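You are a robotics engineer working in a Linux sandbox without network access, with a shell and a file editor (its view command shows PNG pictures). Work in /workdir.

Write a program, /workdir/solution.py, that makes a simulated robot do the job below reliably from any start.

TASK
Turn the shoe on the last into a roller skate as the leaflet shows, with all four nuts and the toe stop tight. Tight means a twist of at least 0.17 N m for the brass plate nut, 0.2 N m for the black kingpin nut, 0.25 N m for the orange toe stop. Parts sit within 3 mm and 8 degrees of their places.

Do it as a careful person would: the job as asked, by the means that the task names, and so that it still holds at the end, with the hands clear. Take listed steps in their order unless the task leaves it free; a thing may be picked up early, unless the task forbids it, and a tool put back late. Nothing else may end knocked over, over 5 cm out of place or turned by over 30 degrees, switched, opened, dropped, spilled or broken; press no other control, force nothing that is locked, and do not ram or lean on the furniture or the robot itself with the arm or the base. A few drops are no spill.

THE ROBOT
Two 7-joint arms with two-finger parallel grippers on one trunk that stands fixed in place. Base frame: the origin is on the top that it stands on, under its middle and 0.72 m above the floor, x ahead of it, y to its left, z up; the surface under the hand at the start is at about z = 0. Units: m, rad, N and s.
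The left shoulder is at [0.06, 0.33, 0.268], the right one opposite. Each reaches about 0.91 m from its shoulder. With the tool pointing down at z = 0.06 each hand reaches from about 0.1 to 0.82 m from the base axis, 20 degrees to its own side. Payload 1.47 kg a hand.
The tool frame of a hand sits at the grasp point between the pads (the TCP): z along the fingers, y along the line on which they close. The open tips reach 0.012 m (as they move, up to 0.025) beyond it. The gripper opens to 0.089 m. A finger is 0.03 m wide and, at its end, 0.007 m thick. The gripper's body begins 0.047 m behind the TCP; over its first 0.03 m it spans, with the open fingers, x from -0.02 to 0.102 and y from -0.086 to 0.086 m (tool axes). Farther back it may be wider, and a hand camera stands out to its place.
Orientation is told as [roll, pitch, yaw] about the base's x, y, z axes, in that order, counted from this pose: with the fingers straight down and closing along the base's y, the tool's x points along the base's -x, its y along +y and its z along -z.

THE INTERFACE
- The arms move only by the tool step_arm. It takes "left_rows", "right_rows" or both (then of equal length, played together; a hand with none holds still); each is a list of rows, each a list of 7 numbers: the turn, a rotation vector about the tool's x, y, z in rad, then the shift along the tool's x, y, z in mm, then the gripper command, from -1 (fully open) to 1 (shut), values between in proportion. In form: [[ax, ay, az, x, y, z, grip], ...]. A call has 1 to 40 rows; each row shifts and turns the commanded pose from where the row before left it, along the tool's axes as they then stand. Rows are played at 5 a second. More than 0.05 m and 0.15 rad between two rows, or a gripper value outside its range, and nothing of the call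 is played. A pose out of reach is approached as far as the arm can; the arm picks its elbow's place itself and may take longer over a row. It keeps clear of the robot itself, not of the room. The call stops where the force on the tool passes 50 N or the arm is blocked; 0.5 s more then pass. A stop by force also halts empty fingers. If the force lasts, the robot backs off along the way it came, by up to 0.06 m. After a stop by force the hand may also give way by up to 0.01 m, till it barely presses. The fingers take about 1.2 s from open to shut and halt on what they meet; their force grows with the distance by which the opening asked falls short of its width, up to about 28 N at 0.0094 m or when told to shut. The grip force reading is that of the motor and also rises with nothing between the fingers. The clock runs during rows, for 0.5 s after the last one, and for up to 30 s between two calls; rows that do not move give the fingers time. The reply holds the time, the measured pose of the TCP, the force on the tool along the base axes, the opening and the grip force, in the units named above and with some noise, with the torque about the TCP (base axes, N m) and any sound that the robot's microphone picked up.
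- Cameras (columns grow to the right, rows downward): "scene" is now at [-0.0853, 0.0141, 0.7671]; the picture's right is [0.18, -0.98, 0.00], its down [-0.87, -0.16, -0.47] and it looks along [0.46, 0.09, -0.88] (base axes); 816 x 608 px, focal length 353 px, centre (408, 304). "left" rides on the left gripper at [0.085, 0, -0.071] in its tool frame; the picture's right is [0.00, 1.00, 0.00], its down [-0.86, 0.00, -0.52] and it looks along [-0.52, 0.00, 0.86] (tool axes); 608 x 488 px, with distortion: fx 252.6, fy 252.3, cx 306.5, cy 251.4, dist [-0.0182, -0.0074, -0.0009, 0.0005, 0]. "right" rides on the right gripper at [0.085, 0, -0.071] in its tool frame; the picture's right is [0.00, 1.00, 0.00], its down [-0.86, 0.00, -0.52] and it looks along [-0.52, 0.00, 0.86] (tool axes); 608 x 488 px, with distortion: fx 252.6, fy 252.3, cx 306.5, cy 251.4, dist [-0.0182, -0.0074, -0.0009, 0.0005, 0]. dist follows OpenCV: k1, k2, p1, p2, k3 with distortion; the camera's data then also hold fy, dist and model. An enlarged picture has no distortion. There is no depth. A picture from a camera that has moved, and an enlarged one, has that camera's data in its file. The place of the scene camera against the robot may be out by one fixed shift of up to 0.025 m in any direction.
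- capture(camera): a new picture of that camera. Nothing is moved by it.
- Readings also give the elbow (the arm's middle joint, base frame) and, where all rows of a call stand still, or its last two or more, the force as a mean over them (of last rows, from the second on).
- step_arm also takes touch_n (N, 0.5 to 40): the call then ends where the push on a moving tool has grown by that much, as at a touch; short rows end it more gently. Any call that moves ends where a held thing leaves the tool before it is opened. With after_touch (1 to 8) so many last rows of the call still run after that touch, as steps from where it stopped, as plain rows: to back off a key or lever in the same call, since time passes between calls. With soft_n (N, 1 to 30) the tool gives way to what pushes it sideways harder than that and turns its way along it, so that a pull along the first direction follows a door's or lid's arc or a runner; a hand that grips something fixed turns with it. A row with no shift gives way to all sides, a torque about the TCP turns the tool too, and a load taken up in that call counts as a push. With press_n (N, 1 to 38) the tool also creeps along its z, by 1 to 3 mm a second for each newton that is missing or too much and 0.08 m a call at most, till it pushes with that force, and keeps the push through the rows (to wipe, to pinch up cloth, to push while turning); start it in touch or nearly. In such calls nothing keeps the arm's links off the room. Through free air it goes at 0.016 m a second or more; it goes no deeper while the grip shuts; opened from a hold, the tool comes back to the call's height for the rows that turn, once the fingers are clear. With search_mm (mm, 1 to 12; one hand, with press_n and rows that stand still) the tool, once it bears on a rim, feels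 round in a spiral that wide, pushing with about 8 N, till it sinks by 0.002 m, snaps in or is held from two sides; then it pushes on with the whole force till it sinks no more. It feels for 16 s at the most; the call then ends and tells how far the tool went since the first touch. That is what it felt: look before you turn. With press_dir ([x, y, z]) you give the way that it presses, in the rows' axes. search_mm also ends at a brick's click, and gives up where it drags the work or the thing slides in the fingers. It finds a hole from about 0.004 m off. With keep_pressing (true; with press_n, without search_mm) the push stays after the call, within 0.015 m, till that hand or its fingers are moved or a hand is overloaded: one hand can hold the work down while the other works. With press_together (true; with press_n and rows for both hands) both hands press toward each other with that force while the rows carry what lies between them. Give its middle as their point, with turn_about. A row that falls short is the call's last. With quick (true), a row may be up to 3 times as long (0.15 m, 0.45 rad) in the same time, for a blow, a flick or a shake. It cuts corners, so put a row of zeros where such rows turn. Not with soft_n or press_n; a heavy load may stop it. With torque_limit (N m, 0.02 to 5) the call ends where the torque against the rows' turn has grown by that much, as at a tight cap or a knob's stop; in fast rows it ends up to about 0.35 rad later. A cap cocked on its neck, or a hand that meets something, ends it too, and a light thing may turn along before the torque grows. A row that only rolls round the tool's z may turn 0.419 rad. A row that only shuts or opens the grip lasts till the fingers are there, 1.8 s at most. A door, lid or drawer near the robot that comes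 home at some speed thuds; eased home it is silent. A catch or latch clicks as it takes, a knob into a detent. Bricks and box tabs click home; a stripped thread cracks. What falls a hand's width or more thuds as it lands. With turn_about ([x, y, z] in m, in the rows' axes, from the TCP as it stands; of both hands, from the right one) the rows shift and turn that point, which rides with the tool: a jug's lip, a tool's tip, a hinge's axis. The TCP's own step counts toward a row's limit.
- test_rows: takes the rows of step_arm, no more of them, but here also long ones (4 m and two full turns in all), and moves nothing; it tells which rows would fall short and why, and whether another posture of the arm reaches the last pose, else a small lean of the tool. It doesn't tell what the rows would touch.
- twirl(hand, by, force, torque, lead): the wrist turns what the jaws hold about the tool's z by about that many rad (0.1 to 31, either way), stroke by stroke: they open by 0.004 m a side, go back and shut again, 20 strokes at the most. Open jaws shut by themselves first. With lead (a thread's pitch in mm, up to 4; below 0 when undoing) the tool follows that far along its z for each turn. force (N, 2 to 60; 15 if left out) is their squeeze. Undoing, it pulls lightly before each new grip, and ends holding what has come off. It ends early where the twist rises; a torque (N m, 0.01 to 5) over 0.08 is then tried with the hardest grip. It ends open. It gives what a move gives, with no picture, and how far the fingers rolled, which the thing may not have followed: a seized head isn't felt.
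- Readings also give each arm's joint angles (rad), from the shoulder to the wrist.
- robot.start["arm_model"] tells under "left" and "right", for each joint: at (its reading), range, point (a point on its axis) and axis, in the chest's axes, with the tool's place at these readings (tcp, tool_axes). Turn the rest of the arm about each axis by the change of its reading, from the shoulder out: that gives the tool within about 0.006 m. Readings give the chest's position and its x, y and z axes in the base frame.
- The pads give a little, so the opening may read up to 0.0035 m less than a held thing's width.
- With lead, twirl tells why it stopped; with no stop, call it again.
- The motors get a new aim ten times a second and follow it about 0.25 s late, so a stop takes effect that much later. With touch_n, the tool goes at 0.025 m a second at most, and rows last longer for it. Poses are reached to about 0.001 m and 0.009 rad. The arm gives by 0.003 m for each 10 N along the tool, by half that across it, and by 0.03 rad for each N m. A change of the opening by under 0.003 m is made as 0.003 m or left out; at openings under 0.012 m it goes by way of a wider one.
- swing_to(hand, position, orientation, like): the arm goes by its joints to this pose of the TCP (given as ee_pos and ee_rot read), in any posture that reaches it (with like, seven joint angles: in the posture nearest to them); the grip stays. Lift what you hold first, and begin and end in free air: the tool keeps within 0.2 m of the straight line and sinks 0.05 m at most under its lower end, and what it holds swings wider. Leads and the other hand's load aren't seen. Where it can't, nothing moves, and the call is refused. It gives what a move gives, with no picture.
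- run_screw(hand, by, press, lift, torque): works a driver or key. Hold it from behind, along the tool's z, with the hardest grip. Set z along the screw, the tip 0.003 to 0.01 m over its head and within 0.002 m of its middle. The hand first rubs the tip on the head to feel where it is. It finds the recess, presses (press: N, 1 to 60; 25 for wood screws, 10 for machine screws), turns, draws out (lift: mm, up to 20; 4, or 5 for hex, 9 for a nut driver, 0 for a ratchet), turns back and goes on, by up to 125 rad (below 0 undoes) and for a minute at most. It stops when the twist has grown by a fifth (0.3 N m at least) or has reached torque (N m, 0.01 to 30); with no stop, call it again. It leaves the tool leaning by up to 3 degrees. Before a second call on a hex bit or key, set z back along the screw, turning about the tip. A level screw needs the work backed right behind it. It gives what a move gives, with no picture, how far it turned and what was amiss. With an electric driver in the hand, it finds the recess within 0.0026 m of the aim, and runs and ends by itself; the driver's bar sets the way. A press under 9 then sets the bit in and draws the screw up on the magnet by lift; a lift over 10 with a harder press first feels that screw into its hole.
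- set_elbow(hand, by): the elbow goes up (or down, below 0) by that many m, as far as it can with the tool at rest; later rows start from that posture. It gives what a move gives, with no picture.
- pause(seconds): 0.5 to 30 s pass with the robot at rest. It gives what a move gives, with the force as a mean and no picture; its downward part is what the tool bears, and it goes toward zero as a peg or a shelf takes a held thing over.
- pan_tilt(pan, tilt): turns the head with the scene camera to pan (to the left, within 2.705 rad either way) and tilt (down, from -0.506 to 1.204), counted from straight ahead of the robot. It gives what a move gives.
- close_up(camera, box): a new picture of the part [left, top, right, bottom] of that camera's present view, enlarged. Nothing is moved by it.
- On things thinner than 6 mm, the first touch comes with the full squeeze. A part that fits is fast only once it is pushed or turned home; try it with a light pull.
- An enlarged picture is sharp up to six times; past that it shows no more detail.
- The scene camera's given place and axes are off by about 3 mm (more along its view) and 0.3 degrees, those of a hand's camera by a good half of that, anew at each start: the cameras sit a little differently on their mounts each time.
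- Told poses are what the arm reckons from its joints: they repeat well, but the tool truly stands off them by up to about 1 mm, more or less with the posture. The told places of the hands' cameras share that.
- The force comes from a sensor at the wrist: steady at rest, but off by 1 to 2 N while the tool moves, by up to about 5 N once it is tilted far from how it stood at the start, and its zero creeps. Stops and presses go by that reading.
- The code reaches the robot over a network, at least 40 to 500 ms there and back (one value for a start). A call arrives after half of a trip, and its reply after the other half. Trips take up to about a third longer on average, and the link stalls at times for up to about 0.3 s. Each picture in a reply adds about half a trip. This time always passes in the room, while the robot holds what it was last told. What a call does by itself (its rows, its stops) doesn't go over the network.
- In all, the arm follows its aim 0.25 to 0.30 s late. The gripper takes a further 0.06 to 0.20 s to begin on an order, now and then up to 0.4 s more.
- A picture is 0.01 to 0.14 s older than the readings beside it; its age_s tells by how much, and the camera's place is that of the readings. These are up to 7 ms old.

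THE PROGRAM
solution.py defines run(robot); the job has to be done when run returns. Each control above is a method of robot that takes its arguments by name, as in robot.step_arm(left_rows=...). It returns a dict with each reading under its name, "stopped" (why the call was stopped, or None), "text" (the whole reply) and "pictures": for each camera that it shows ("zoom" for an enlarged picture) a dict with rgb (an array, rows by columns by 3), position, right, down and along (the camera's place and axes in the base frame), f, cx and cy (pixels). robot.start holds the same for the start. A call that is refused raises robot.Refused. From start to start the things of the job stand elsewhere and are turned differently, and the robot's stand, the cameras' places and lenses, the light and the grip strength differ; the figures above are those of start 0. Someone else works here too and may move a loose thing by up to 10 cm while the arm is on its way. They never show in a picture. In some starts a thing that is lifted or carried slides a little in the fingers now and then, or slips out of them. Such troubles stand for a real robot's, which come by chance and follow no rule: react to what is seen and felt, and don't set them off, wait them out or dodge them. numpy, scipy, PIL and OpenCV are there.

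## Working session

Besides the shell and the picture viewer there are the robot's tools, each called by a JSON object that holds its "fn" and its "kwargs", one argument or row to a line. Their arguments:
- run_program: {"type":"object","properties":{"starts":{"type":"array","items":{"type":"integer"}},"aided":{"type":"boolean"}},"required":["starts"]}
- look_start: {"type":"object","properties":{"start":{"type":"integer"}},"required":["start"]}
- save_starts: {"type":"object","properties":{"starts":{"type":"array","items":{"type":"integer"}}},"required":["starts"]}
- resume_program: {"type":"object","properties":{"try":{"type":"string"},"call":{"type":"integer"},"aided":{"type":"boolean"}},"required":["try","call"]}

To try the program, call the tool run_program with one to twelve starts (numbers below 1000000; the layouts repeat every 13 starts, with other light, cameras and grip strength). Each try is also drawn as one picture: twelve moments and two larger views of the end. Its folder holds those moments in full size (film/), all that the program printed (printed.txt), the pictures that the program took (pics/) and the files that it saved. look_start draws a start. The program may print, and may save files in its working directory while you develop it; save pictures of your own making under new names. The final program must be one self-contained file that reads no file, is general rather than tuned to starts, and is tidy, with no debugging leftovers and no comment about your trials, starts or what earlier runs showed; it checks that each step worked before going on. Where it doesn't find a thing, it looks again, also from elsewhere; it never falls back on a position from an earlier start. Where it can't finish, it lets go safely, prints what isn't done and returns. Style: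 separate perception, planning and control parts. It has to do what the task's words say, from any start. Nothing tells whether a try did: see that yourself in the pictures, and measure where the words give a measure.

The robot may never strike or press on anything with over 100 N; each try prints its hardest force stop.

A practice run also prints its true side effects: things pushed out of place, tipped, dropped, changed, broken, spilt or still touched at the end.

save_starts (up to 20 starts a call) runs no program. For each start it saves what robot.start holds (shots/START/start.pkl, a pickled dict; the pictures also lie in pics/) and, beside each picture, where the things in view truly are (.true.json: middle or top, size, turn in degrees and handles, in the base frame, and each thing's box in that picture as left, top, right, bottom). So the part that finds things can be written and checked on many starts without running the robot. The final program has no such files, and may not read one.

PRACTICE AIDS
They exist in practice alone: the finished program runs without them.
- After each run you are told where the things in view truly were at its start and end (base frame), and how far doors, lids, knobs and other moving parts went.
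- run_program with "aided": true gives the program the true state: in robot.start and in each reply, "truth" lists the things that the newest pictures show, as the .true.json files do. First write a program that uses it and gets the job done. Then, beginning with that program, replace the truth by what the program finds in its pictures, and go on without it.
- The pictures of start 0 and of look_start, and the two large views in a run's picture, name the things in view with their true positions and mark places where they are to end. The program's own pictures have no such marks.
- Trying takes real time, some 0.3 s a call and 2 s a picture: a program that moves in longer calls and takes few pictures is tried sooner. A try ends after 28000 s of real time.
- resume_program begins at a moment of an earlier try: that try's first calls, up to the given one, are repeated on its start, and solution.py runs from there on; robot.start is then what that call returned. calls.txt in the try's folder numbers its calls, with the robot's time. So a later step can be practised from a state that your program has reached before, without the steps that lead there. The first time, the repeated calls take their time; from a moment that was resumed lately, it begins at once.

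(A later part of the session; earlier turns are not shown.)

```bash
cd /workdir; ls; ls src dev; wc -l src/*; cat dev/build.sh; cat src/a_geometry.py src/b_kit.py
```

```text
dev
pics
runs
shots
solution.py
src
start0
dev:
base.py
build.sh
cal.pkl
collect.py
cred.npy
cred.pkl
data.py
debug.py
e1.py
e2.py
e3.py
e4.py
e5.py
e6.py
e7.py
e8.py
fake.py
grid.py
kin.py
leaf.py
leaflet.png
leaflet_s.png
lib.py
m1.png
m2.png
montage.py
poses.pkl
recs015.pkl
runs.py
t_col.py
t_cred.py
t_cred2.py
t_cred3.py
t_dims.py
t_dims2.py
t_dims3.py
t_dims4.py
t_dims5.py
t_find.py
t_find2.py
t_hand.py
t_id.py
t_k.py
t_patch.py
t_plan.py
t_sole.py
t_studs.py
t_top.py
t_truck.py
tri.py
v1.png
v2.png
x_probe.py
x_short.py

src:
a_geometry.py
b_kit.py
c1_fitting.py
c2_finding.py
d_motion.py
e_grasping.py
f_arm.py
g_looking.py
h_handling.py
  269 src/a_geometry.py
  176 src/b_kit.py
  170 src/c1_fitting.py
  255 src/c2_finding.py
  194 src/d_motion.py
  154 src/e_grasping.py
  181 src/f_arm.py
  176 src/g_looking.py
  276 src/h_handling.py
 1851 total
#!/bin/bash
# build.sh [extra files...]: solution.py = src/* (+ dev extras)
cd /workdir; cat src/*.py "$@" > solution.py; python3 -m pyflakes solution.py 2>/dev/null; python3 -c "import ast;ast.parse(open('solution.py').read())"; wc -l solution.py
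"""Builds a roller skate on the shoe that sits on the last, step by step as the leaflet shows.

Lengths are in mm and angles in degrees, except for joint angles (rad) and at the robot's
interface.  A pose is a 4 x 4 matrix.  The file has five parts: geometry, the kit, perception,
planning and control.
"""
import itertools
from dataclasses import dataclass, field
from functools import cached_property, lru_cache

import cv2
import numpy as np
from scipy.spatial.transform import Rotation


class Trouble(Exception):
    """Something did not work out; the text says what."""


# =================================================================================================
# Geometry
# =================================================================================================

X, Y, Z = np.eye(3)
DOWN = np.diag([-1.0, 1.0, -1.0, 1.0])      # the tool, pointing down and closing along y


def shift(x=0.0, y=0.0, z=0.0):
    pose = np.eye(4)
    pose[:3, 3] = x, y, z
    return pose


def spin(vector):
    """The turn by a rotation vector in rad."""
    pose = np.eye(4)
    pose[:3, :3] = cv2.Rodrigues(np.array(vector, float))[0]
    return pose


def turn(axis, degrees):
    return spin(unit(axis) * np.radians(degrees))


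def rotation_vector(pose):
    return Rotation.from_matrix(pose[:3, :3]).as_rotvec()


def inverse(pose):
    return np.linalg.inv(pose)


def carry(pose, points):
    """Points given in the frame of a pose, told in the frame that the pose is told in."""
    return np.asarray(points, float) @ pose[:3, :3].T + pose[:3, 3]


def place_of(pose):
    return pose[:3, 3].copy()


def moved_to(pose, place):
    pose = pose.copy()
    pose[:3, 3] = place
    return pose


def length(vectors):
    return np.linalg.norm(vectors, axis=-1)


def unit(vectors):
    vectors = np.asarray(vectors, float)
    return vectors / np.maximum(length(vectors), 1e-9)[..., None]


def angle_between(a, b):
    return np.degrees(np.arccos(np.clip(unit(a) @ unit(b), -1, 1)))


def tilt_of(pose):
    return angle_between(pose[:3, 2], Z)


def heading_of(pose):
    return np.degrees(np.arctan2(pose[1, 0], pose[0, 0]))


def aligning(a, b):
    """The smallest turn that takes direction a to direction b."""
    axis = np.cross(a, b)
    if length(axis) < 1e-9:
        axis = np.cross(a, X if abs(unit(a)[0]) < 0.9 else Y)
    return turn(axis, angle_between(a, b))


def gap_between(a, b):
    """How far apart two poses are: (mm, degrees)."""
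    return length(a[:3, 3] - b[:3, 3]), np.degrees(length(rotation_vector(inverse(a) @ b)))


def spaced(low, high, step):
    """The middles of the pieces that a stretch falls into, each a step long at the most."""
    count = max(1, int(np.ceil(abs(high - low) / step)))
    return low + (high - low) * (np.arange(count) + 0.5) / count


class Solid:
    """A solid in a frame of its own.

    Its edges are told as rows of a point, the tangent and the normals of the two faces that meet.
    """

    def __init__(self, frame):
        self.frame, self.back = frame, inverse(frame)

    def placed(self, rows):
        rows = np.reshape(rows, (-1, 4, 3)) @ self.frame[:3, :3].T
        rows[:, 0] += self.frame[:3, 3]
        return rows

    def limbs(self, eye, step):
        """The edges along which round faces turn away from an eye."""
        return self.placed([])


class Prism(Solid):
    """A solid between two heights, over a polygon whose corners run anticlockwise."""

    def __init__(self, corners, z, frame=np.eye(4)):
        super().__init__(frame)
        self.corners, self.z = np.array(corners, float), z
        self.low, self.high = np.r_[self.corners.min(0), z[0]], np.r_[self.corners.max(0), z[1]]

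    def covers(self, points):
        x, y = points[..., 0, None], points[..., 1, None]
        (x0, y0), (x1, y1) = self.corners.T, np.roll(self.corners, -1, 0).T
        crossing = ((y0 > y) != (y1 > y)) & (x < x0 + (y - y0) * (x1 - x0) / (y1 - y0 + 1e-12))
        return crossing.sum(-1) % 2 == 1

    def holds(self, points):
        points = carry(self.back, points)
        inside = ((points > self.low) & (points < self.high)).all(-1)
        inside[inside] = self.covers(points[inside])
        return inside

    def creases(self, step):
        corners = np.c_[self.corners, 0 * self.corners[:, 0]]
        sides = np.roll(corners, -1, 0) - corners
        normals, rows = np.cross(unit(sides), Z), []
        for corner, side, normal, last in zip(corners, sides, normals, np.roll(normals, 1, 0)):
            rows += [[corner + z * Z, Z, last, normal] for z in spaced(*self.z, step)]
            rows += [[corner + share * side + z * Z, unit(side), normal, face]
                     for share in spaced(0, 1, step / length(side)) for z, face in zip(self.z, (-Z, Z))]
        return self.placed(rows)

    def skin(self, step):
        """Points all over the surface."""
        rim = np.concatenate([np.linspace(a, b, int(np.ceil(length(b - a) / step)), endpoint=False)
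                              for a, b in zip(self.corners, np.roll(self.corners, -1, 0))])
        face = np.stack(np.meshgrid(*(spaced(self.low[i], self.high[i], step) for i in (0, 1))), -1).reshape(-1, 2)
        layers = [(rim, z) for z in np.linspace(*self.z, 1 + int(np.ceil(np.ptp(self.z) / step)))]
        layers += [(face[self.covers(face)], z) for z in self.z]
        return carry(self.frame, np.concatenate([np.c_[points, np.full(len(points), z)] for points, z in layers]))


class Box(Prism):
    """A solid between limits in x, y and z."""

    def __init__(self, x, y, z):
        (x0, x1), (y0, y1) = sorted(x), sorted(y)
        super().__init__([(x0, y0), (x1, y0), (x1, y1), (x0, y1)], sorted(z))

    def holds(self, points):
        return ((points > self.low) & (points < self.high)).all(-1)


class Lathe(Solid):
    """A solid turned about the z axis, from (radius, height) pairs, bottom to top."""

    def __init__(self, profile, frame=np.eye(4), bore=0.0):
        super().__init__(frame)
        self.profile, self.bore = np.array(profile, float), bore
        self.corners = np.vstack([[bore, self.profile[0, 1]], self.profile, [bore, self.profile[-1, 1]]])
        self.normals = unit(np.roll(self.corners, -1, 0) - self.corners)[:, ::-1] * (1, -1)

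    def holds(self, points):
        x, y, z = np.moveaxis(carry(self.back, points), -1, 0)
        radius = np.hypot(x, y)
        return (radius < np.interp(z, *self.profile.T[::-1], left=-1, right=-1)) & (radius >= self.bore)

    def swept(self, angles, point, tangent, first, second):
        """Edge rows from (radius, height) vectors; with no tangent they run round the axis."""
        outward = np.stack([np.cos(angles), np.sin(angles), 0 * angles], -1)
        point, first, second = (v[..., :1] * outward + v[..., 1:] * Z for v in (point, first, second))
        along = np.cross(Z, outward) if tangent is None else tangent[0] * outward + tangent[1] * Z
        return self.placed(np.stack([point, along, first, second], 1))

    def creases(self, step):
        return np.concatenate([
            self.swept(spaced(0, 2 * np.pi, min(step / corner[0], 0.4)), corner, None, last, normal)
            for corner, normal, last in zip(self.corners, self.normals, np.roll(self.normals, 1, 0)) if corner[0]])

    def limbs(self, eye, step):
        x, y, z = carry(self.back, eye)
        rows = [self.placed([])]
        for low, high, normal in zip(self.corners[1:-2], self.corners[2:-1], self.normals[1:-2]):
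            cosine = (normal @ low - normal[1] * z) / max(normal[0] * np.hypot(x, y), 1e-9)
            if abs(cosine) < 0.95:
                points = low + spaced(0, 1, step / length(high - low))[:, None] * (high - low)
                for sign in (-1, 1):
                    angles = np.full(len(points), np.arctan2(y, x) + sign * np.arccos(cosine))
                    rows.append(self.swept(angles, points, unit(high - low), normal, normal))
        return np.concatenate(rows)

    def skin(self, step):
        rows = []
        for low, high, normal in zip(self.corners[:-1], self.corners[1:], self.normals):
            for point in np.linspace(low, high, int(np.ceil(length(high - low) / step)), endpoint=False):
                angles = spaced(0, 2 * np.pi, min(step / max(point[0], 1e-3), 0.8))
                rows.append(self.swept(angles, point, None, normal, normal)[:, 0])
        return np.concatenate(rows)


class Shape:
    """Solids that make up one rigid thing; step is the spacing of the points along its edges."""

    def __init__(self, *solids, step=2.0):
        self.solids, self.step = solids, step

    def holds(self, points):
        inside = ((points > self.skin.min(0) - 1) & (points < self.skin.max(0) + 1)).all(-1)
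        inside[inside] = np.any([solid.holds(points[inside]) for solid in self.solids], axis=0)
        return inside

    @cached_property
    def skin(self):
        return np.concatenate([solid.skin(2 * self.step) for solid in self.solids])

    @cached_property
    def creases(self):
        rows = np.concatenate([solid.creases(self.step) for solid in self.solids])
        points, _, first, second = rows.transpose(1, 0, 2)
        flush = self.holds(points + 0.2 * first - 0.1 * second) | self.holds(points + 0.2 * second - 0.1 * first)
        return rows[~flush]

    def edges(self, eye, screens=()):
        """Points and tangents of the edges that an eye sees past some (shape, pose) screens."""
        towards = unit(eye - self.creases[:, 0])
        first, second = (np.sum(self.creases[:, i] * towards, 1) for i in (2, 3))
        sharp = np.sum(self.creases[:, 2] * self.creases[:, 3], 1) < 0.78
        shown = (np.maximum(first, second) > 0) & (sharp | (np.minimum(first, second) < 0))
        rows = np.concatenate([self.creases[shown], *(solid.limbs(eye, self.step) for solid in self.solids)])
        rows = rows[self.in_sight(rows[:, 0] + 0.2 * (rows[:, 2] + rows[:, 3]), eye, screens)]
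        return rows[:, 0], rows[:, 1]

    def in_sight(self, points, eye, screens=()):
        return ~screened(points, eye, [(self, np.eye(4)), *screens])


def screened(points, eye, screens):
    """Which points are hidden from an eye by any of some (shape, pose) pairs."""
    distances = length(eye - points)[:, None] - 35
    reach = np.minimum(np.r_[np.arange(0.6, 7, 0.57) ** 2, np.arange(54, distances.max(initial=0), 9)], distances)
    rays = points[:, None] + unit(eye - points)[:, None] * reach[..., None]
    hidden = np.zeros(len(points), bool)
    for shape, pose in screens:
        hidden |= shape.holds(carry(inverse(pose), rays)).any(1)
    return hidden


# =================================================================================================
# The kit: the shapes of the parts, of the shoe on its board and of the hand
# =================================================================================================

@dataclass(frozen=True, eq=False)
class Part:
    name: str
    shape: Shape
    width: float            # where the jaws take it
    colour: tuple           # the ranges of its hue, saturation and value
    bite: float             # how far the fingertips reach past the place where it is taken
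    count: int = 2
    twist: float = 0.0      # N m that count as tight

    @cached_property
    def size(self):
        return length(self.shape.skin).max()


def tube(diameter, low, high, frame=np.eye(4), hole=0.0):
    return Lathe([(diameter / 2, low), (diameter / 2, high)], frame, hole / 2)


def pin(diameter, low, high, x):
    radius = diameter / 2
    return Lathe([(radius, low), (radius, high - 2), (radius - 1.2, high)], shift(x))


def ring(name, diameter, height, hole, colour, bite, **more):
    shape = Shape(tube(diameter, -height / 2, height / 2, hole=hole), step=1.5)
    return Part(name, shape, diameter, colour, bite, **more)


def colour(hue=(-40, 320), saturation=(0, 1), value=(45, 999)):
    return hue, saturation, value


def rounded(x, y, radius):
    """The corners of a rectangle with rounded ends."""
    middles = [(x[1] - radius, y[1] - radius), (x[0] + radius, y[1] - radius),
               (x[0] + radius, y[0] + radius), (x[1] - radius, y[0] + radius)]
    return [np.add(middle, radius * turn(Z, 90 * quarter + angle)[:2, 0])
            for quarter, middle in enumerate(middles) for angle in np.linspace(0, 90, 5)]


# The shoe's frame lies on the sole, midway between its studs, with x towards the toe.  It is the
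# frame of the seated plate, too.
STUD_X, KINGPIN_X, CUP_X, TOE_X = 21.0, 58.0, 86.0, 129.0
STUD_TIP, KINGPIN_TIP, TOE_TIP = 18.0, 57.0, 27.0
TABLE_TOP, BOARD_TOP, SOLE_TOP = 0.0, 11.0, 151.0       # in the robot's frame
BOARD_X, BOARD_Y = (-402.0, 434.0), (-199.0, 99.0)

PLATE = Part("plate", Shape(
    Prism(rounded((-102.5, 147.5), (-20, 20), 16), (0, 6)),
    *(tube(6.5, 6, 6.3, shift(side * STUD_X)) for side in (-1, 1)),          # the holes, as marks
    *(tube(25, 6, 10, shift(side * KINGPIN_X)) for side in (-1, 1)),
    *(pin(8, 10, KINGPIN_TIP, side * KINGPIN_X) for side in (-1, 1)),
    *(tube(17, 6, 18, shift(side * CUP_X), 9) for side in (-1, 1)),
    pin(8, 6, TOE_TIP, TOE_X)), width=40, colour=colour((195, 230), (0.38, 1)), bite=2, count=1)

# A truck's frame lies in the middle of its axle (y), with x towards the eye for the kingpin.
EYE_X, WHEEL_Y, TRUCK_DROOP = 24.5, 47.0, 23.0
WHEEL = [(23, -15), (25.9, -12.1), (26.9, -9), (26.9, 9), (25.9, 12.1), (23, 15)]
TRUCK = Part("truck", Shape(
    *(Lathe(WHEEL, shift(y=side * WHEEL_Y) @ turn(X, 90)) for side in (-1, 1)),
    Prism([(7, -6), (7, 4), (4.5, 7), (-4.5, 7), (-7, 4), (-7, -6)], (-30, 30), turn(X, 90)),
    Prism([(-11, -13.5), (11, -13.5), (30, -6), (-30, -6)], (-7, 7), turn(Z, 90) @ turn(X, 90)),
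    tube(25, -11.5, -7.3, shift(EYE_X), 9.2)), width=14, colour=colour((40, 62), (0.56, 1)), bite=2.5)

BRASS = ring("brass nut", 20.7, 12, 6.5, colour((37, 80), (0.16, 1)), 3.5, twist=0.17)
RED = ring("red cushion", 23.8, 12, 9.6, colour((-20, 12), (0.35, 1)), 3)
WHITE = ring("white cushion", 21.8, 12, 9.4, colour(saturation=(0, 0.22), value=(110, 999)), 3)
RETAINER = ring("retainer", 25.6, 5, 9.8, colour(saturation=(0, 0.18), value=(72, 999)), 3.2)
BLACK = ring("black nut", 24.7, 12.6, 8.5, colour(saturation=(0, 0.45), value=(0, 112)), 3.3, twist=0.2)
GREEN = ring("green spacer", 21.6, 10, 9.8, colour((115, 170), (0.28, 1)), 2.5, count=1)
TOE_STOP = Part("toe stop", Shape(tube(25.7, -16, -2.5, hole=8.5), Lathe([(20, -2.5), (21, 11), (17, 14), (8, 16)])),
                width=41.5, colour=colour((13, 31), (0.6, 1)), bite=5, count=1, twist=0.25)
RINGS = (BRASS, RED, WHITE, RETAINER, BLACK, GREEN)
LARGE = (PLATE, TRUCK, TOE_STOP)
ROUND = (TOE_STOP, *RINGS)
THREAD, PITCH = 6.0, 1.0                                 # the way that a nut is screwed, and per turn


@dataclass(frozen=True, eq=False)
class Seat:
    name: str
    part: Part
    pose: np.ndarray        # in the plate's frame
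    entry: float            # how far above the seat the part meets the tip of its pin
    tips: float = 0.0       # the height of the fingertips that screw it down

    @property
    def landing(self):
        """How far above the seat the part comes to rest when it is put on its pin."""
        return THREAD if self.part.twist else 0.0


def both_ends(part, x, z, *more):
    return [Seat(f"{part.name} at the {end}", part, turn(Z, yaw) @ shift(-x, 0, z), *more)
            for end, yaw in (("heel", 0), ("toe", 180))]


LEAFLET = [Seat("plate", PLATE, np.eye(4), STUD_TIP),
           *both_ends(BRASS, STUD_X, 11.8, 12, 12.8),
           *both_ends(RED, KINGPIN_X, 17, 46),
           *both_ends(TRUCK, KINGPIN_X + EYE_X, 34.5, 34),
           *both_ends(WHITE, KINGPIN_X, 33.8, 29),
           *both_ends(RETAINER, KINGPIN_X, 42.7, 17),
           *both_ends(BLACK, KINGPIN_X, 51.7, 11.5, 49),
           Seat("green spacer", GREEN, shift(TOE_X, 0, 10.8), 21),
           Seat("toe stop", TOE_STOP, shift(TOE_X, 0, 31.5), 11.5, 38)]

STUDS = Shape(*(pin(6, 0, STUD_TIP, side * STUD_X) for side in (-1, 1)), step=1.0)
SOLE_RIM = np.array([(-125, 0), (-121, -15), (-108, -29), (-90, -37), (-10, -37), (10, -39), (50, -48),
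                     (80, -49), (110, -46), (135, -35), (149, -20), (153, -6), (147, 10), (128, 33),
                     (110, 45), (75, 50), (0, 42), (-90, 37), (-108, 29), (-121, 15)])
SOLE = Shape(Prism(SOLE_RIM, (-1, 0)), step=5.0)
FLOOR = BOARD_TOP - SOLE_TOP                             # the board's top in the shoe's frame
SHOE = Shape(Prism(SOLE_RIM * (1.05, 1.16), (FLOOR, 0)),
             Prism(rounded((-100, 110), (-63, 63), 25), (FLOOR, FLOOR + 12)), step=3.5)
PEGS = [(-234.5, -5), (-344.5, -5)]
RESTS = [*(Box((x - 5, x + 5), (-170, -120), (FLOOR, FLOOR + 10)) for x in (-84.5, 105.5)),    # battens
         *(Box((x - 8, x + 8), (-37, -3), (FLOOR, FLOOR + 7.5)) for x in (335, 397))]          # blocks
STANDS = Shape(*RESTS, *(tube(diameter, FLOOR, FLOOR + height, shift(*peg))
                         for peg in PEGS for diameter, height in ((16, 14.5), (7.5, 26))))
BOARD = Box(BOARD_X, BOARD_Y, (TABLE_TOP - SOLE_TOP, FLOOR))
BOARD_COLOUR = np.array([122.0, 131.0, 127.0])


class Ground:
    """The table with the board on it, placed by the pose of the shoe."""

    def __init__(self, shoe):
        self.shoe, self.back = shoe, inverse(shoe)

    def over(self, box, points, margin=0.0):
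        local = carry(self.back, points)[..., :2]
        return ((local > box.low[:2] - margin) & (local < box.high[:2] + margin)).all(-1)

    def level(self, points, margin=0.0, rests=RESTS):
        """The height of the top under each point."""
        tops = [np.where(self.over(box, points, margin), SOLE_TOP + box.high[2], TABLE_TOP) for box in (BOARD, *rests)]
        return np.max(tops, axis=0)

    def gap(self, shape, pose):
        """How far a shape could sink from a pose."""
        points = carry(pose, shape.skin)
        return (points[:, 2] - self.level(points, -1.5)).min()


CAMERA_PLACE = np.array([85.0, 0.0, -71.0])              # in the tool's frame
WIDEST_OPENING = 89.0


def finger_reach(opening):
    """How far the fingertips stand out beyond the TCP."""
    return np.sqrt(55.0 ** 2 - (opening / 2 - 9) ** 2) - 30.3


@lru_cache(maxsize=None)
def hand_shape(narrow, wide):
    """The room that the hand takes while its opening goes from narrow to wide."""
    tip, root, inner, outer = finger_reach(narrow), finger_reach(wide), narrow / 2, wide / 2
    finger = [((-15.5, 15.5), (inner, outer + 7), (root - 38, tip)),
              ((-8.5, 8.5), (inner, outer + 14), (root - 38, tip - 9)),
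              ((-14.5, 14.5), (inner, outer + 16.5), (root - 44, tip - 38)),
              ((-14.5, 14.5), (min(inner, 15), outer + 22), (root - 49, tip - 44)),
              ((-14.5, 14.5), (min(inner, 10), outer + 34), (-47, tip - 49)),
              ((-8.0, 8.0), (inner, min(outer + 53, 87)), (-90, tip - 59))]
    body = [((-23, 31), (-53, 53), (-90, -46)), ((-38, 38), (-53, 53), (-155, -90)),
            ((-56, -23), (-19, 19), (-122, -78)), ((73, 111), (-22, 22), (-101, -62)),
            ((31, 80), (-8, 8), (-128, -85)), ((-42, 42), (-42, 42), (-290, -155))]
    return Shape(*(Box(x, np.multiply(y, side), z) for x, y, z in finger for side in (-1, 1)),
                 *(Box(*limits) for limits in body))
```

```bash
cd /workdir; cat src/c1_fitting.py
```

```text
# =================================================================================================
# Perception: pictures, and fitting shapes to their edges
# =================================================================================================

def sample(image, pixels):
    """The image's values at an array (rows, columns, 2) of places between its pixels."""
    return cv2.remap(image, pixels.astype(np.float32), None, cv2.INTER_LINEAR, borderMode=cv2.BORDER_REPLICATE)


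def edge_tensor(rgb, blur):
    """Per pixel, two numbers whose product with (cos 2a, sin 2a) is the squared contrast across a."""
    smooth = cv2.GaussianBlur(rgb, (0, 0), blur)
    dx, dy = (cv2.Sobel(smooth, cv2.CV_32F, *order, scale=(1 + blur) / 8) for order in ((1, 0), (0, 1)))
    return np.dstack([(dx * dx - dy * dy).sum(2), 2 * (dx * dy).sum(2)])


def doubled(tangents):
    """(cos 2a, sin 2a) for the directions a across some tangents in a plane."""
    x, y = unit(tangents).T
    return np.stack([y * y - x * x, -2 * x * y], -1)


def certainty(squared_contrast):
    """From 0 for no edge to 1 for a clear one."""
    contrast = np.sqrt(np.maximum(squared_contrast, 0))
    return contrast ** 1.5 / (contrast ** 1.5 + 30)


class Picture:
    """A picture with its camera; screens are the (shape, pose) pairs known to block the view."""

    def __init__(self, data, camera_error=np.zeros(3), tint=1.0, screens=()):
        self.rgb, self.tint = np.float32(np.asarray(data["rgb"]) * tint), tint
        self.eye = 1000 * np.array(data["position"]) + camera_error
        self.axes = np.array([data["right"], data["down"], data["along"]])
        self.focal = np.array([data["f"], data.get("fy") or data["f"]])
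        self.centre = np.array([data["cx"], data["cy"]])
        self.size = np.array(self.rgb.shape[1::-1])
        self.distortion = np.zeros(5) if data.get("dist") is None else np.array(data["dist"])
        self.screens = list(screens)

    @cached_property
    def tensor(self):
        return edge_tensor(self.rgb, np.clip(self.focal[0] / 800, 0.7, 1.5))

    def project(self, points):
        x, y, z = np.moveaxis((points - self.eye) @ self.axes.T, -1, 0)
        x, y = (np.clip(value / np.maximum(z, 1e-3), -1.8, 1.8) for value in (x, y))
        k1, k2, p1, p2, k3 = self.distortion
        r = x * x + y * y
        gain = 1 + r * (k1 + r * (k2 + r * k3))
        bent = x * gain + 2 * p1 * x * y + p2 * (r + 2 * x * x), y * gain + 2 * p2 * x * y + p1 * (r + 2 * y * y)
        return self.centre - 0.5 + self.focal * np.stack(bent, -1)

    def frames(self, points, margin=2.0):
        pixels = self.project(points)
        return ((pixels > margin) & (pixels < self.size - 1 - margin)).all(-1)

    def shows(self, points):
        return self.frames(points) & ~screened(points, self.eye, self.screens)

    def colours(self, points):
        return sample(self.rgb, self.project(points)[None])[0]

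    def onto_level(self, points, height):
        """Where the lines of sight through some points meet a level plane."""
        offsets = points - self.eye
        return self.eye + offsets * (height - self.eye[2]) / offsets[..., 2:]

    def edges_of(self, shape, pose):
        """Points and tangents of the edges that the picture shows of a shape at a pose."""
        back = inverse(pose)
        points, tangents = shape.edges(carry(back, self.eye), [(other, back @ at) for other, at in self.screens])
        squareness = length(np.cross(tangents, unit(points - carry(back, self.eye))))
        shown = self.frames(carry(pose, points)) & (np.diff(np.cumsum(squareness) // 1, prepend=0) > 0)
        return points[shown], tangents[shown]

    def edge_offsets(self, points, tangents, spread):
        """For each edge point: the direction across it, how far off the picture's edge lies that
        way, and how sure that is."""
        across = unit(np.cross(tangents, points - self.eye))
        pixels = self.project(points)
        steps = np.linspace(-3, 3, 31) * spread
        stride = self.project(points + across) - pixels
        tensor = sample(self.tensor, pixels[:, None] + steps[:, None] * stride[:, None])
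        contrast = np.einsum("ijk,ik->ij", tensor, doubled(self.project(points + tangents) - pixels))
        before, middle, after = contrast[:, :-2], contrast[:, 1:-1], contrast[:, 2:]
        peaks = (middle > before) & (middle >= after)
        offsets = steps[1:-1] + 0.1 * spread * (after - before) / np.where(peaks, 2 * middle - before - after, np.inf)
        weights = peaks * certainty(middle) * np.exp(-0.5 * (offsets / spread) ** 2)
        return across, (weights * offsets).sum(1) / (weights.sum(1) + 1e-9), weights.max(1)


@dataclass
class Fit:
    pose: np.ndarray
    quality: float          # the share of the expected edges that were seen


def fit_shape(shape, start, pictures, doubt=(10, 10, 10, 20, 20, 20), spread=1.5, prior=None):
    """Moves a shape until its edges lie on those of the pictures.

    doubt tells how far the prior pose may be out, along (mm) and about (degrees) its own axes;
    spread tells how far the start's edges may be off (mm).
    """
    prior = start if prior is None else prior
    firmness = np.diag(1 / np.r_[doubt[:3], np.radians(doubt[3:])] ** 2)
    grain = [max(0.3, 0.7 * length(place_of(start) - picture.eye) / picture.focal[0]) for picture in pictures]
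    pose, sureness = start, []
    for stage, share in enumerate(np.geomspace(1, 0.15, 12)):
        if stage % 4 == 0:
            edges = [picture.edges_of(shape, pose) for picture in pictures]
        away = inverse(prior) @ pose
        matrix, pull, sureness = firmness.copy(), -firmness @ np.r_[away[:3, 3], rotation_vector(away)], []
        for picture, (points, tangents), finest in zip(pictures, edges, grain):
            if len(points):
                width = max(share * spread, finest)
                points = carry(pose, points)
                across, offsets, sure = picture.edge_offsets(points, tangents @ pose[:3, :3].T, width)
                rows = np.hstack([across @ prior[:3, :3], np.cross(points - pose[:3, 3], across) @ prior[:3, :3]])
                weights = 0.25 * sure / width ** 2
                matrix += rows.T @ (rows * weights[:, None])
                pull += rows.T @ (weights * offsets)
                sureness.extend(sure)
        step = np.linalg.solve(matrix, pull)
        pose = prior @ moved_to(spin(step[3:]) @ away, away[:3, 3] + step[:3])
    return Fit(pose, sum(sureness) / max(len(sureness), 20))


class TopView:
    """A picture redrawn as if all that it shows lay in one level plane."""

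    def __init__(self, picture, middle, reach, pixel):
        self.pixel, count = pixel, int(reach / pixel)
        ticks = pixel * np.arange(-count, count + 1)
        self.points = middle + np.stack(np.meshgrid(ticks, ticks, [0.0]), -1)[:, :, 0]
        coarseness = pixel * picture.focal[0] / length(middle - picture.eye)
        source = cv2.GaussianBlur(picture.rgb, (0, 0), max(0.3, 0.4 * coarseness))
        self.rgb = sample(source, picture.project(self.points))
        self.shown = picture.frames(self.points)

    def cells(self, points):
        """The (column, row) under each point."""
        return np.rint((points - self.points[0, 0])[..., :2] / self.pixel).astype(int)


def search_shape(shape, poses, picture, reach, pixel):
    """Slides each of some poses sideways to where the picture's edges suit it; the best first."""
    middle = np.mean([place_of(pose) for pose in poses], axis=0)
    outlines = []
    for pose in poses:
        points, tangents = shape.edges(carry(inverse(pose), picture.eye))
        near, far = (picture.onto_level(carry(pose, p), middle[2]) for p in (points, points + tangents))
        outlines.append((near, np.argmax(doubled((far - near)[:, :2]) @ EDGE_WAYS.T, 1)))
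    extent = max(np.abs(near - middle).max() for near, _ in outlines)
    view = TopView(picture, middle, reach + extent + 3 * pixel, pixel)
    tensor = edge_tensor(view.rgb, 0.7) * view.shown[..., None]
    layers = [cv2.GaussianBlur(cv2.dilate(certainty(tensor @ way), np.ones((2, 2))), (0, 0), 0.8) for way in EDGE_WAYS]
    count, fits = int(reach / pixel), []
    for pose, (near, ways) in zip(poses, outlines):
        total = sum(layers[way][row - count:row + count + 1, column - count:column + count + 1]
                    for (column, row), way in zip(view.cells(near), ways))
        row, column = np.unravel_index(total.argmax(), total.shape)
        fits.append(Fit(shift(pixel * (column - count), pixel * (row - count)) @ pose, total.max() / len(near)))
    return sorted(fits, key=lambda fit: -fit.quality)


EDGE_WAYS = np.array([(np.cos(a), np.sin(a)) for a in np.arange(8) * np.pi / 4], np.float32)
```

```bash
cd /workdir; cat src/c2_finding.py
```

```text
# =================================================================================================
# Perception: finding the shoe and the loose parts
# =================================================================================================

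@dataclass(eq=False)
class Thing:
    part: Part
    pose: np.ndarray
    quality: float = 1.0                                # how well it was seen
    failed: list = field(default_factory=list)          # the tool poses that did not get it

    @property
    def place(self):
        return place_of(self.pose)

    @property
    def points(self):
        return carry(self.pose, self.part.shape.skin)

    @property
    def rough(self):
        """Its place, and its heading if it has one."""
        return shift(*self.place) @ aligning(Y, Y if self.part in ROUND else self.pose[:3, 1] * (1, 1, 0))


def find_sole(picture, middle, reach):
    """The best match for the rim of the sole, however it is turned."""
    poses = [shift(*middle[:2], SOLE_TOP) @ turn(Z, yaw) for yaw in range(0, 360, 6)]
    fits = [fit_shape(SOLE, fit.pose, [picture], (30, 30, 0.1, 0.1, 0.1, 10), 4)
            for fit in search_shape(SOLE, poses, picture, reach, 3.0)[:6]]
    return max(fits, key=lambda fit: fit.quality)


def find_studs(picture, shoe):
    """The shoe's pose by its two studs, near an expected one."""
    poses = [shoe @ turn(Z, yaw) @ shift(z=z) for yaw in (-2, 0, 2) for z in (-3.5, 0, 3.5)]
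    start = search_shape(STUDS, poses, picture, 12, 0.4)[0].pose
    return fit_shape(STUDS, start, [picture], (10, 10, 10, 0.02, 0.02, 5), 0.8, prior=shoe)


def calibrate(sightings):
    """From (tool, shoe as seen) pairs: the shoe's pose, the camera's error in the tool's frame,
    and how far the sightings disagree."""
    matrix = np.vstack([np.c_[X, Y, -tool[:3, :3]] for tool, _ in sightings])
    seen = np.concatenate([place_of(shoe) - SOLE_TOP * Z for _, shoe in sightings])
    answer = np.linalg.lstsq(matrix, seen, rcond=None)[0]
    along = sum(shoe[:3, 0] for _, shoe in sightings) * (1, 1, 0)
    return shift(*answer[:2], SOLE_TOP) @ aligning(X, along), answer[2:], np.abs(matrix @ answer - seen).max()


def board_tint(picture, ground):
    """The gains that give the board its own colour in a picture, or None if too little shows."""
    points = BOARD.skin(20)
    points = carry(ground.shoe, points[points[:, 2] == FLOOR])
    points = points[picture.shows(points)]
    return BOARD_COLOUR / np.median(picture.colours(points), 0) if len(points) > 40 else None


def has_colour(part, rgb):
    hue, saturation, value = np.moveaxis(cv2.cvtColor(np.float32(rgb).reshape(-1, 1, 3), cv2.COLOR_RGB2HSV), -1, 0)
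    tests = [(low <= measure) & (measure <= high)
             for measure, (low, high) in zip(((hue + 40) % 360 - 40, saturation, value), part.colour)]
    return np.all(tests, axis=0).reshape(np.shape(rgb)[:-1])


def peaks_of(scores, least, apart):
    """The (row, column) of each summit of a map, the highest first."""
    summits = (scores >= least) & (scores == cv2.dilate(scores, np.ones((apart, apart))))
    cells = []
    for cell in sorted(zip(*np.nonzero(summits)), key=lambda cell: -scores[cell]):
        if all(length(np.subtract(cell, other)) > apart / 2 for other in cells):
            cells.append(cell)
    return cells


def in_range(picture, points):
    """Which points a picture shows well enough to tell whether a small part lies there."""
    offsets = points - picture.eye
    return picture.frames(points, 14) & (length(offsets[..., :2]) < -0.9 * offsets[..., 2])


def ground_view(picture, ground):
    """The board and the table around it, as if seen from above."""
    view = TopView(picture, carry(ground.shoe, (np.mean(BOARD_X), np.mean(BOARD_Y), FLOOR + 9)), 540, 2.0)
    view.shown &= ground.over(BOARD, view.points, 120)
    return view


def find_spots(view, least):
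    """Places in a top view where something the size of a ring differs from all around it."""
    levels = np.log(cv2.GaussianBlur(view.rgb, (0, 0), 0.7) + 25)
    look = levels - 0.55 * levels.mean(2, keepdims=True)
    differences = []
    for angle in range(0, 360, 20):
        inner, near, far = (np.roll(look, np.rint(turn(Z, angle)[:2, 0] * radius / view.pixel).astype(int), (0, 1))
                            for radius in (7.5, 14.5, 19))
        differences.append(np.maximum(length(inner - near), length(inner - far)))
    scores = cv2.GaussianBlur(np.sort(differences, axis=0)[1:5].mean(0), (0, 0), 0.8) * view.shown
    return [shift(*view.points[cell]) for cell in peaks_of(scores, least, 11)]


def find_patches(part, view):
    """Rough poses of a large part, by where a top view has its colour in its outline."""
    mask = (has_colour(part, view.rgb) & view.shown).astype(np.float32)
    outline = Shape(*part.shape.solids[:2])
    count = int(1.15 * np.abs(outline.skin).max() / view.pixel) + 6
    cells = view.pixel * np.stack(np.meshgrid(*[np.arange(-count, count + 1)] * 2, [1.0]), -1)[:, :, 0]
    yaws, scores = [0] if part is TOE_STOP else range(0, 180, 10), []
    for yaw in yaws:
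        inside = outline.holds(carry(turn(Z, -yaw), cells)).astype(np.float32)
        around = cv2.dilate(inside, np.ones((11, 11))) - cv2.dilate(inside, np.ones((5, 5)))
        scores.append(cv2.filter2D(mask, -1, inside / inside.sum() - around / around.sum()))
    return [shift(*view.points[cell]) @ turn(Z, yaws[np.argmax([layer[cell] for layer in scores])])
            for cell in peaks_of(np.max(scores, axis=0), 0.58, 21)]


def ways_to_lie(part):
    """The turns in which a part may lie, the usual one first."""
    if part is PLATE:
        return [turn(Z, yaw + flip) for yaw in (0, -4, 4) for flip in (0, 180)]
    if part is TRUCK:
        return [turn(Z, yaw + flip) @ turn(Y, droop)
                for droop in (TRUCK_DROOP, 5, 42) for yaw in (0, -7, 7) for flip in (0, 180)]
    leans = [turn(Z, yaw) @ turn(Y, 36) for yaw in range(0, 360, 30)]
    if part is TOE_STOP:
        return [np.eye(4), turn(Y, 180), *leans, *(turn(Z, yaw) @ turn(Y, 90) for yaw in range(0, 360, 20))]
    return [np.eye(4), *leans, *(turn(Z, yaw) @ turn(Y, 90) for yaw in range(0, 180, 20))]


def rested(part, pose, picture, ground):
    """A pose slid along the line of sight until the part lies on the ground."""
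    for _ in range(2):
        pose = moved_to(pose, picture.onto_level(place_of(pose), pose[2, 3] - ground.gap(part.shape, pose)))
    return pose


def colour_share(part, pose, picture):
    """The share of a part's visible surface that has the part's colour, or is all glare."""
    points = part.shape.skin[::1 + len(part.shape.skin) // 400]
    points = carry(pose, points[part.shape.in_sight(points, carry(inverse(pose), picture.eye))])
    colours = picture.colours(points)
    suits = np.maximum(has_colour(part, colours), ((colours / picture.tint).max(1) > 245) * (part is BRASS) * 0.5)
    return np.sum(suits * picture.shows(points)) / max(picture.shows(points).sum(), 1)


def credence(part, fit, pictures):
    """How far a fit is to be believed, by its edges and its colour."""
    if part not in ROUND:
        return fit.quality
    colours = np.mean([min(1, 0.3 + colour_share(part, fit.pose, picture)) for picture in pictures])
    return fit.quality * colours * (1.25 if part in (BRASS, BLACK) else 1)      # knurled rims blur


def bedded(part, pose, pictures, ground):
    """A fitted pose, corrected by what is known of things that lie on the ground."""
    if part in ROUND and abs(pose[2, 2]) > np.cos(np.radians(6)):
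        pose = shift(*place_of(pose)) @ turn(Y, 0 if pose[2, 2] > 0 else 180)
    gap = ground.gap(part.shape, pose)
    if len(pictures) == 1 and abs(gap) < 7:
        return rested(part, pose, pictures[0], ground)
    return shift(z=-gap) @ pose if abs(gap) < 2.5 else pose


def locate(part, rough, pictures, ground, reach=12.0):
    """The part as it lies near a rough pose, by one picture or more."""
    last, pixel = pictures[-1], 0.6 if part in RINGS else 1.2
    poses = [rested(part, rough @ way, last, ground) for way in ways_to_lie(part)]
    starts = [(fit, (4, 4, 4, 15, 15, 15), 0.9) for fit in search_shape(part.shape, poses, last, reach, pixel)[:3]]
    if part is not TRUCK:
        flat = search_shape(part.shape, poses[:1] if part in ROUND else poses, last, reach, pixel)[:2]
        starts += [(fit, (4, 4, 0.5, 0.2, 0.2, 3), 1.0) for fit in flat]
    things = []
    for start, doubt, trust in starts:
        fit = fit_shape(part.shape, rested(part, start.pose, last, ground), pictures, doubt, 2.5 * pixel)
        things.append(Thing(part, bedded(part, fit.pose, pictures, ground), trust * credence(part, fit, pictures)))
    return max(things, key=lambda thing: thing.quality)


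def identify(parts, rough, pictures, ground):
    """Which of some parts lies at a rough pose, and how; None if none of them does."""
    around = carry(rough, [turn(Z, angle)[:3, 0] * radius for angle in range(0, 360, 15) for radius in (5, 7, 9)])
    colours = pictures[-1].colours(around)
    things = [locate(part, rough, pictures, ground, 9 if part in RINGS else 14) for part in parts
              if part in LARGE or has_colour(part, colours).mean() > (0.03 if part is BRASS else 0.15)]
    return max((thing for thing in things if thing.quality > 0.36), key=lambda thing: thing.quality, default=None)


def find_in_hand(load, tool, picture):
    """A load as it really sits between the jaws, in the tool's frame."""
    part, expected = load.part, tool @ load.pose
    closing = np.abs(load.pose[1, :3])

    def fit(start, way, angle):
        doubt = np.r_[0.3 + way * (1 - closing), 0.5 + angle * closing + 5 * Y * (part is TRUCK)]
        return fit_shape(part.shape, start, [picture], doubt, 1.2 if part in RINGS else 2.0, prior=expected)

    angles = np.arange(-4, 5) * min(10, 400 / part.size)
    slid = search_shape(part.shape, [expected @ turn(closing, angle) for angle in angles], picture, 10,
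                        0.5 if part in RINGS else 1.0)
    firm = fit(expected, 0.6, 2)
    loose = max((fit(start.pose, 4, 20) for start in slid[:3]), key=lambda fit: fit.quality)
    best = loose if loose.quality > max(firm.quality + 0.08, 0.4) else firm
    pose = inverse(tool) @ best.pose
    return Thing(part, moved_to(pose, place_of(pose) * (1, 0, 1)), best.quality)


def find_on_pin(seat, place, picture):
    """The part as it sits on the pin of its seat, at whatever height."""
    things = []
    for height in np.arange(0, seat.entry + 1, 3):
        fit = fit_shape(seat.part.shape, shift(z=height) @ place, [picture], (0.6, 0.6, 2, 2, 2, 2), 1.2)
        things.append(Thing(seat.part, fit.pose, credence(seat.part, fit, [picture]) * (1.15 if height == 0 else 1)))
    return max(things, key=lambda thing: thing.quality)


class Scene:
    """What is known of the shoe, of what is fitted to it and of the loose parts."""

    def __init__(self, shoe, shoulders):
        self.shoe = shoe
        self.plate = np.eye(4)              # in the shoe's frame
        self.fitted, self.loose = [], []
        self.trunk = Shape(tube(110, 0, 700), *(tube(diameter, 0, height, shift(*at[:2])) for at in shoulders
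                                                for diameter, height in ((126, 330), (160, 26))), step=7)

    @property
    def ground(self):
        return Ground(self.shoe)

    def place_for(self, seat):
        return self.shoe @ self.plate @ seat.pose

    def wanted(self, part):
        return part.count - sum(seat.part is part for seat in self.fitted)

    def lying(self, part):
        return [thing for thing in self.loose if thing.part is part]

    def missing(self, part):
        return len(self.lying(part)) < self.wanted(part)

    def add(self, thing):
        """Notes a thing, and forgets the rings that were only a hub or a cup of a large part."""
        self.loose.append(thing)
        large = [other.points for other in self.loose if other.part in LARGE]
        self.loose = [other for other in self.loose if other.part in LARGE
                      or all(length((points - other.place)[:, :2]).min() > 5 for points in large)]

    def solids(self, things):
        """(shape, pose) pairs of all that stands fast and of some loose things."""
        return [(self.trunk, np.eye(4)), *((shape, self.shoe) for shape in (SHOE, STUDS, STANDS)),
                *((seat.part.shape, self.place_for(seat)) for seat in self.fitted),
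                *((thing.part.shape, thing.pose) for thing in things)]
```

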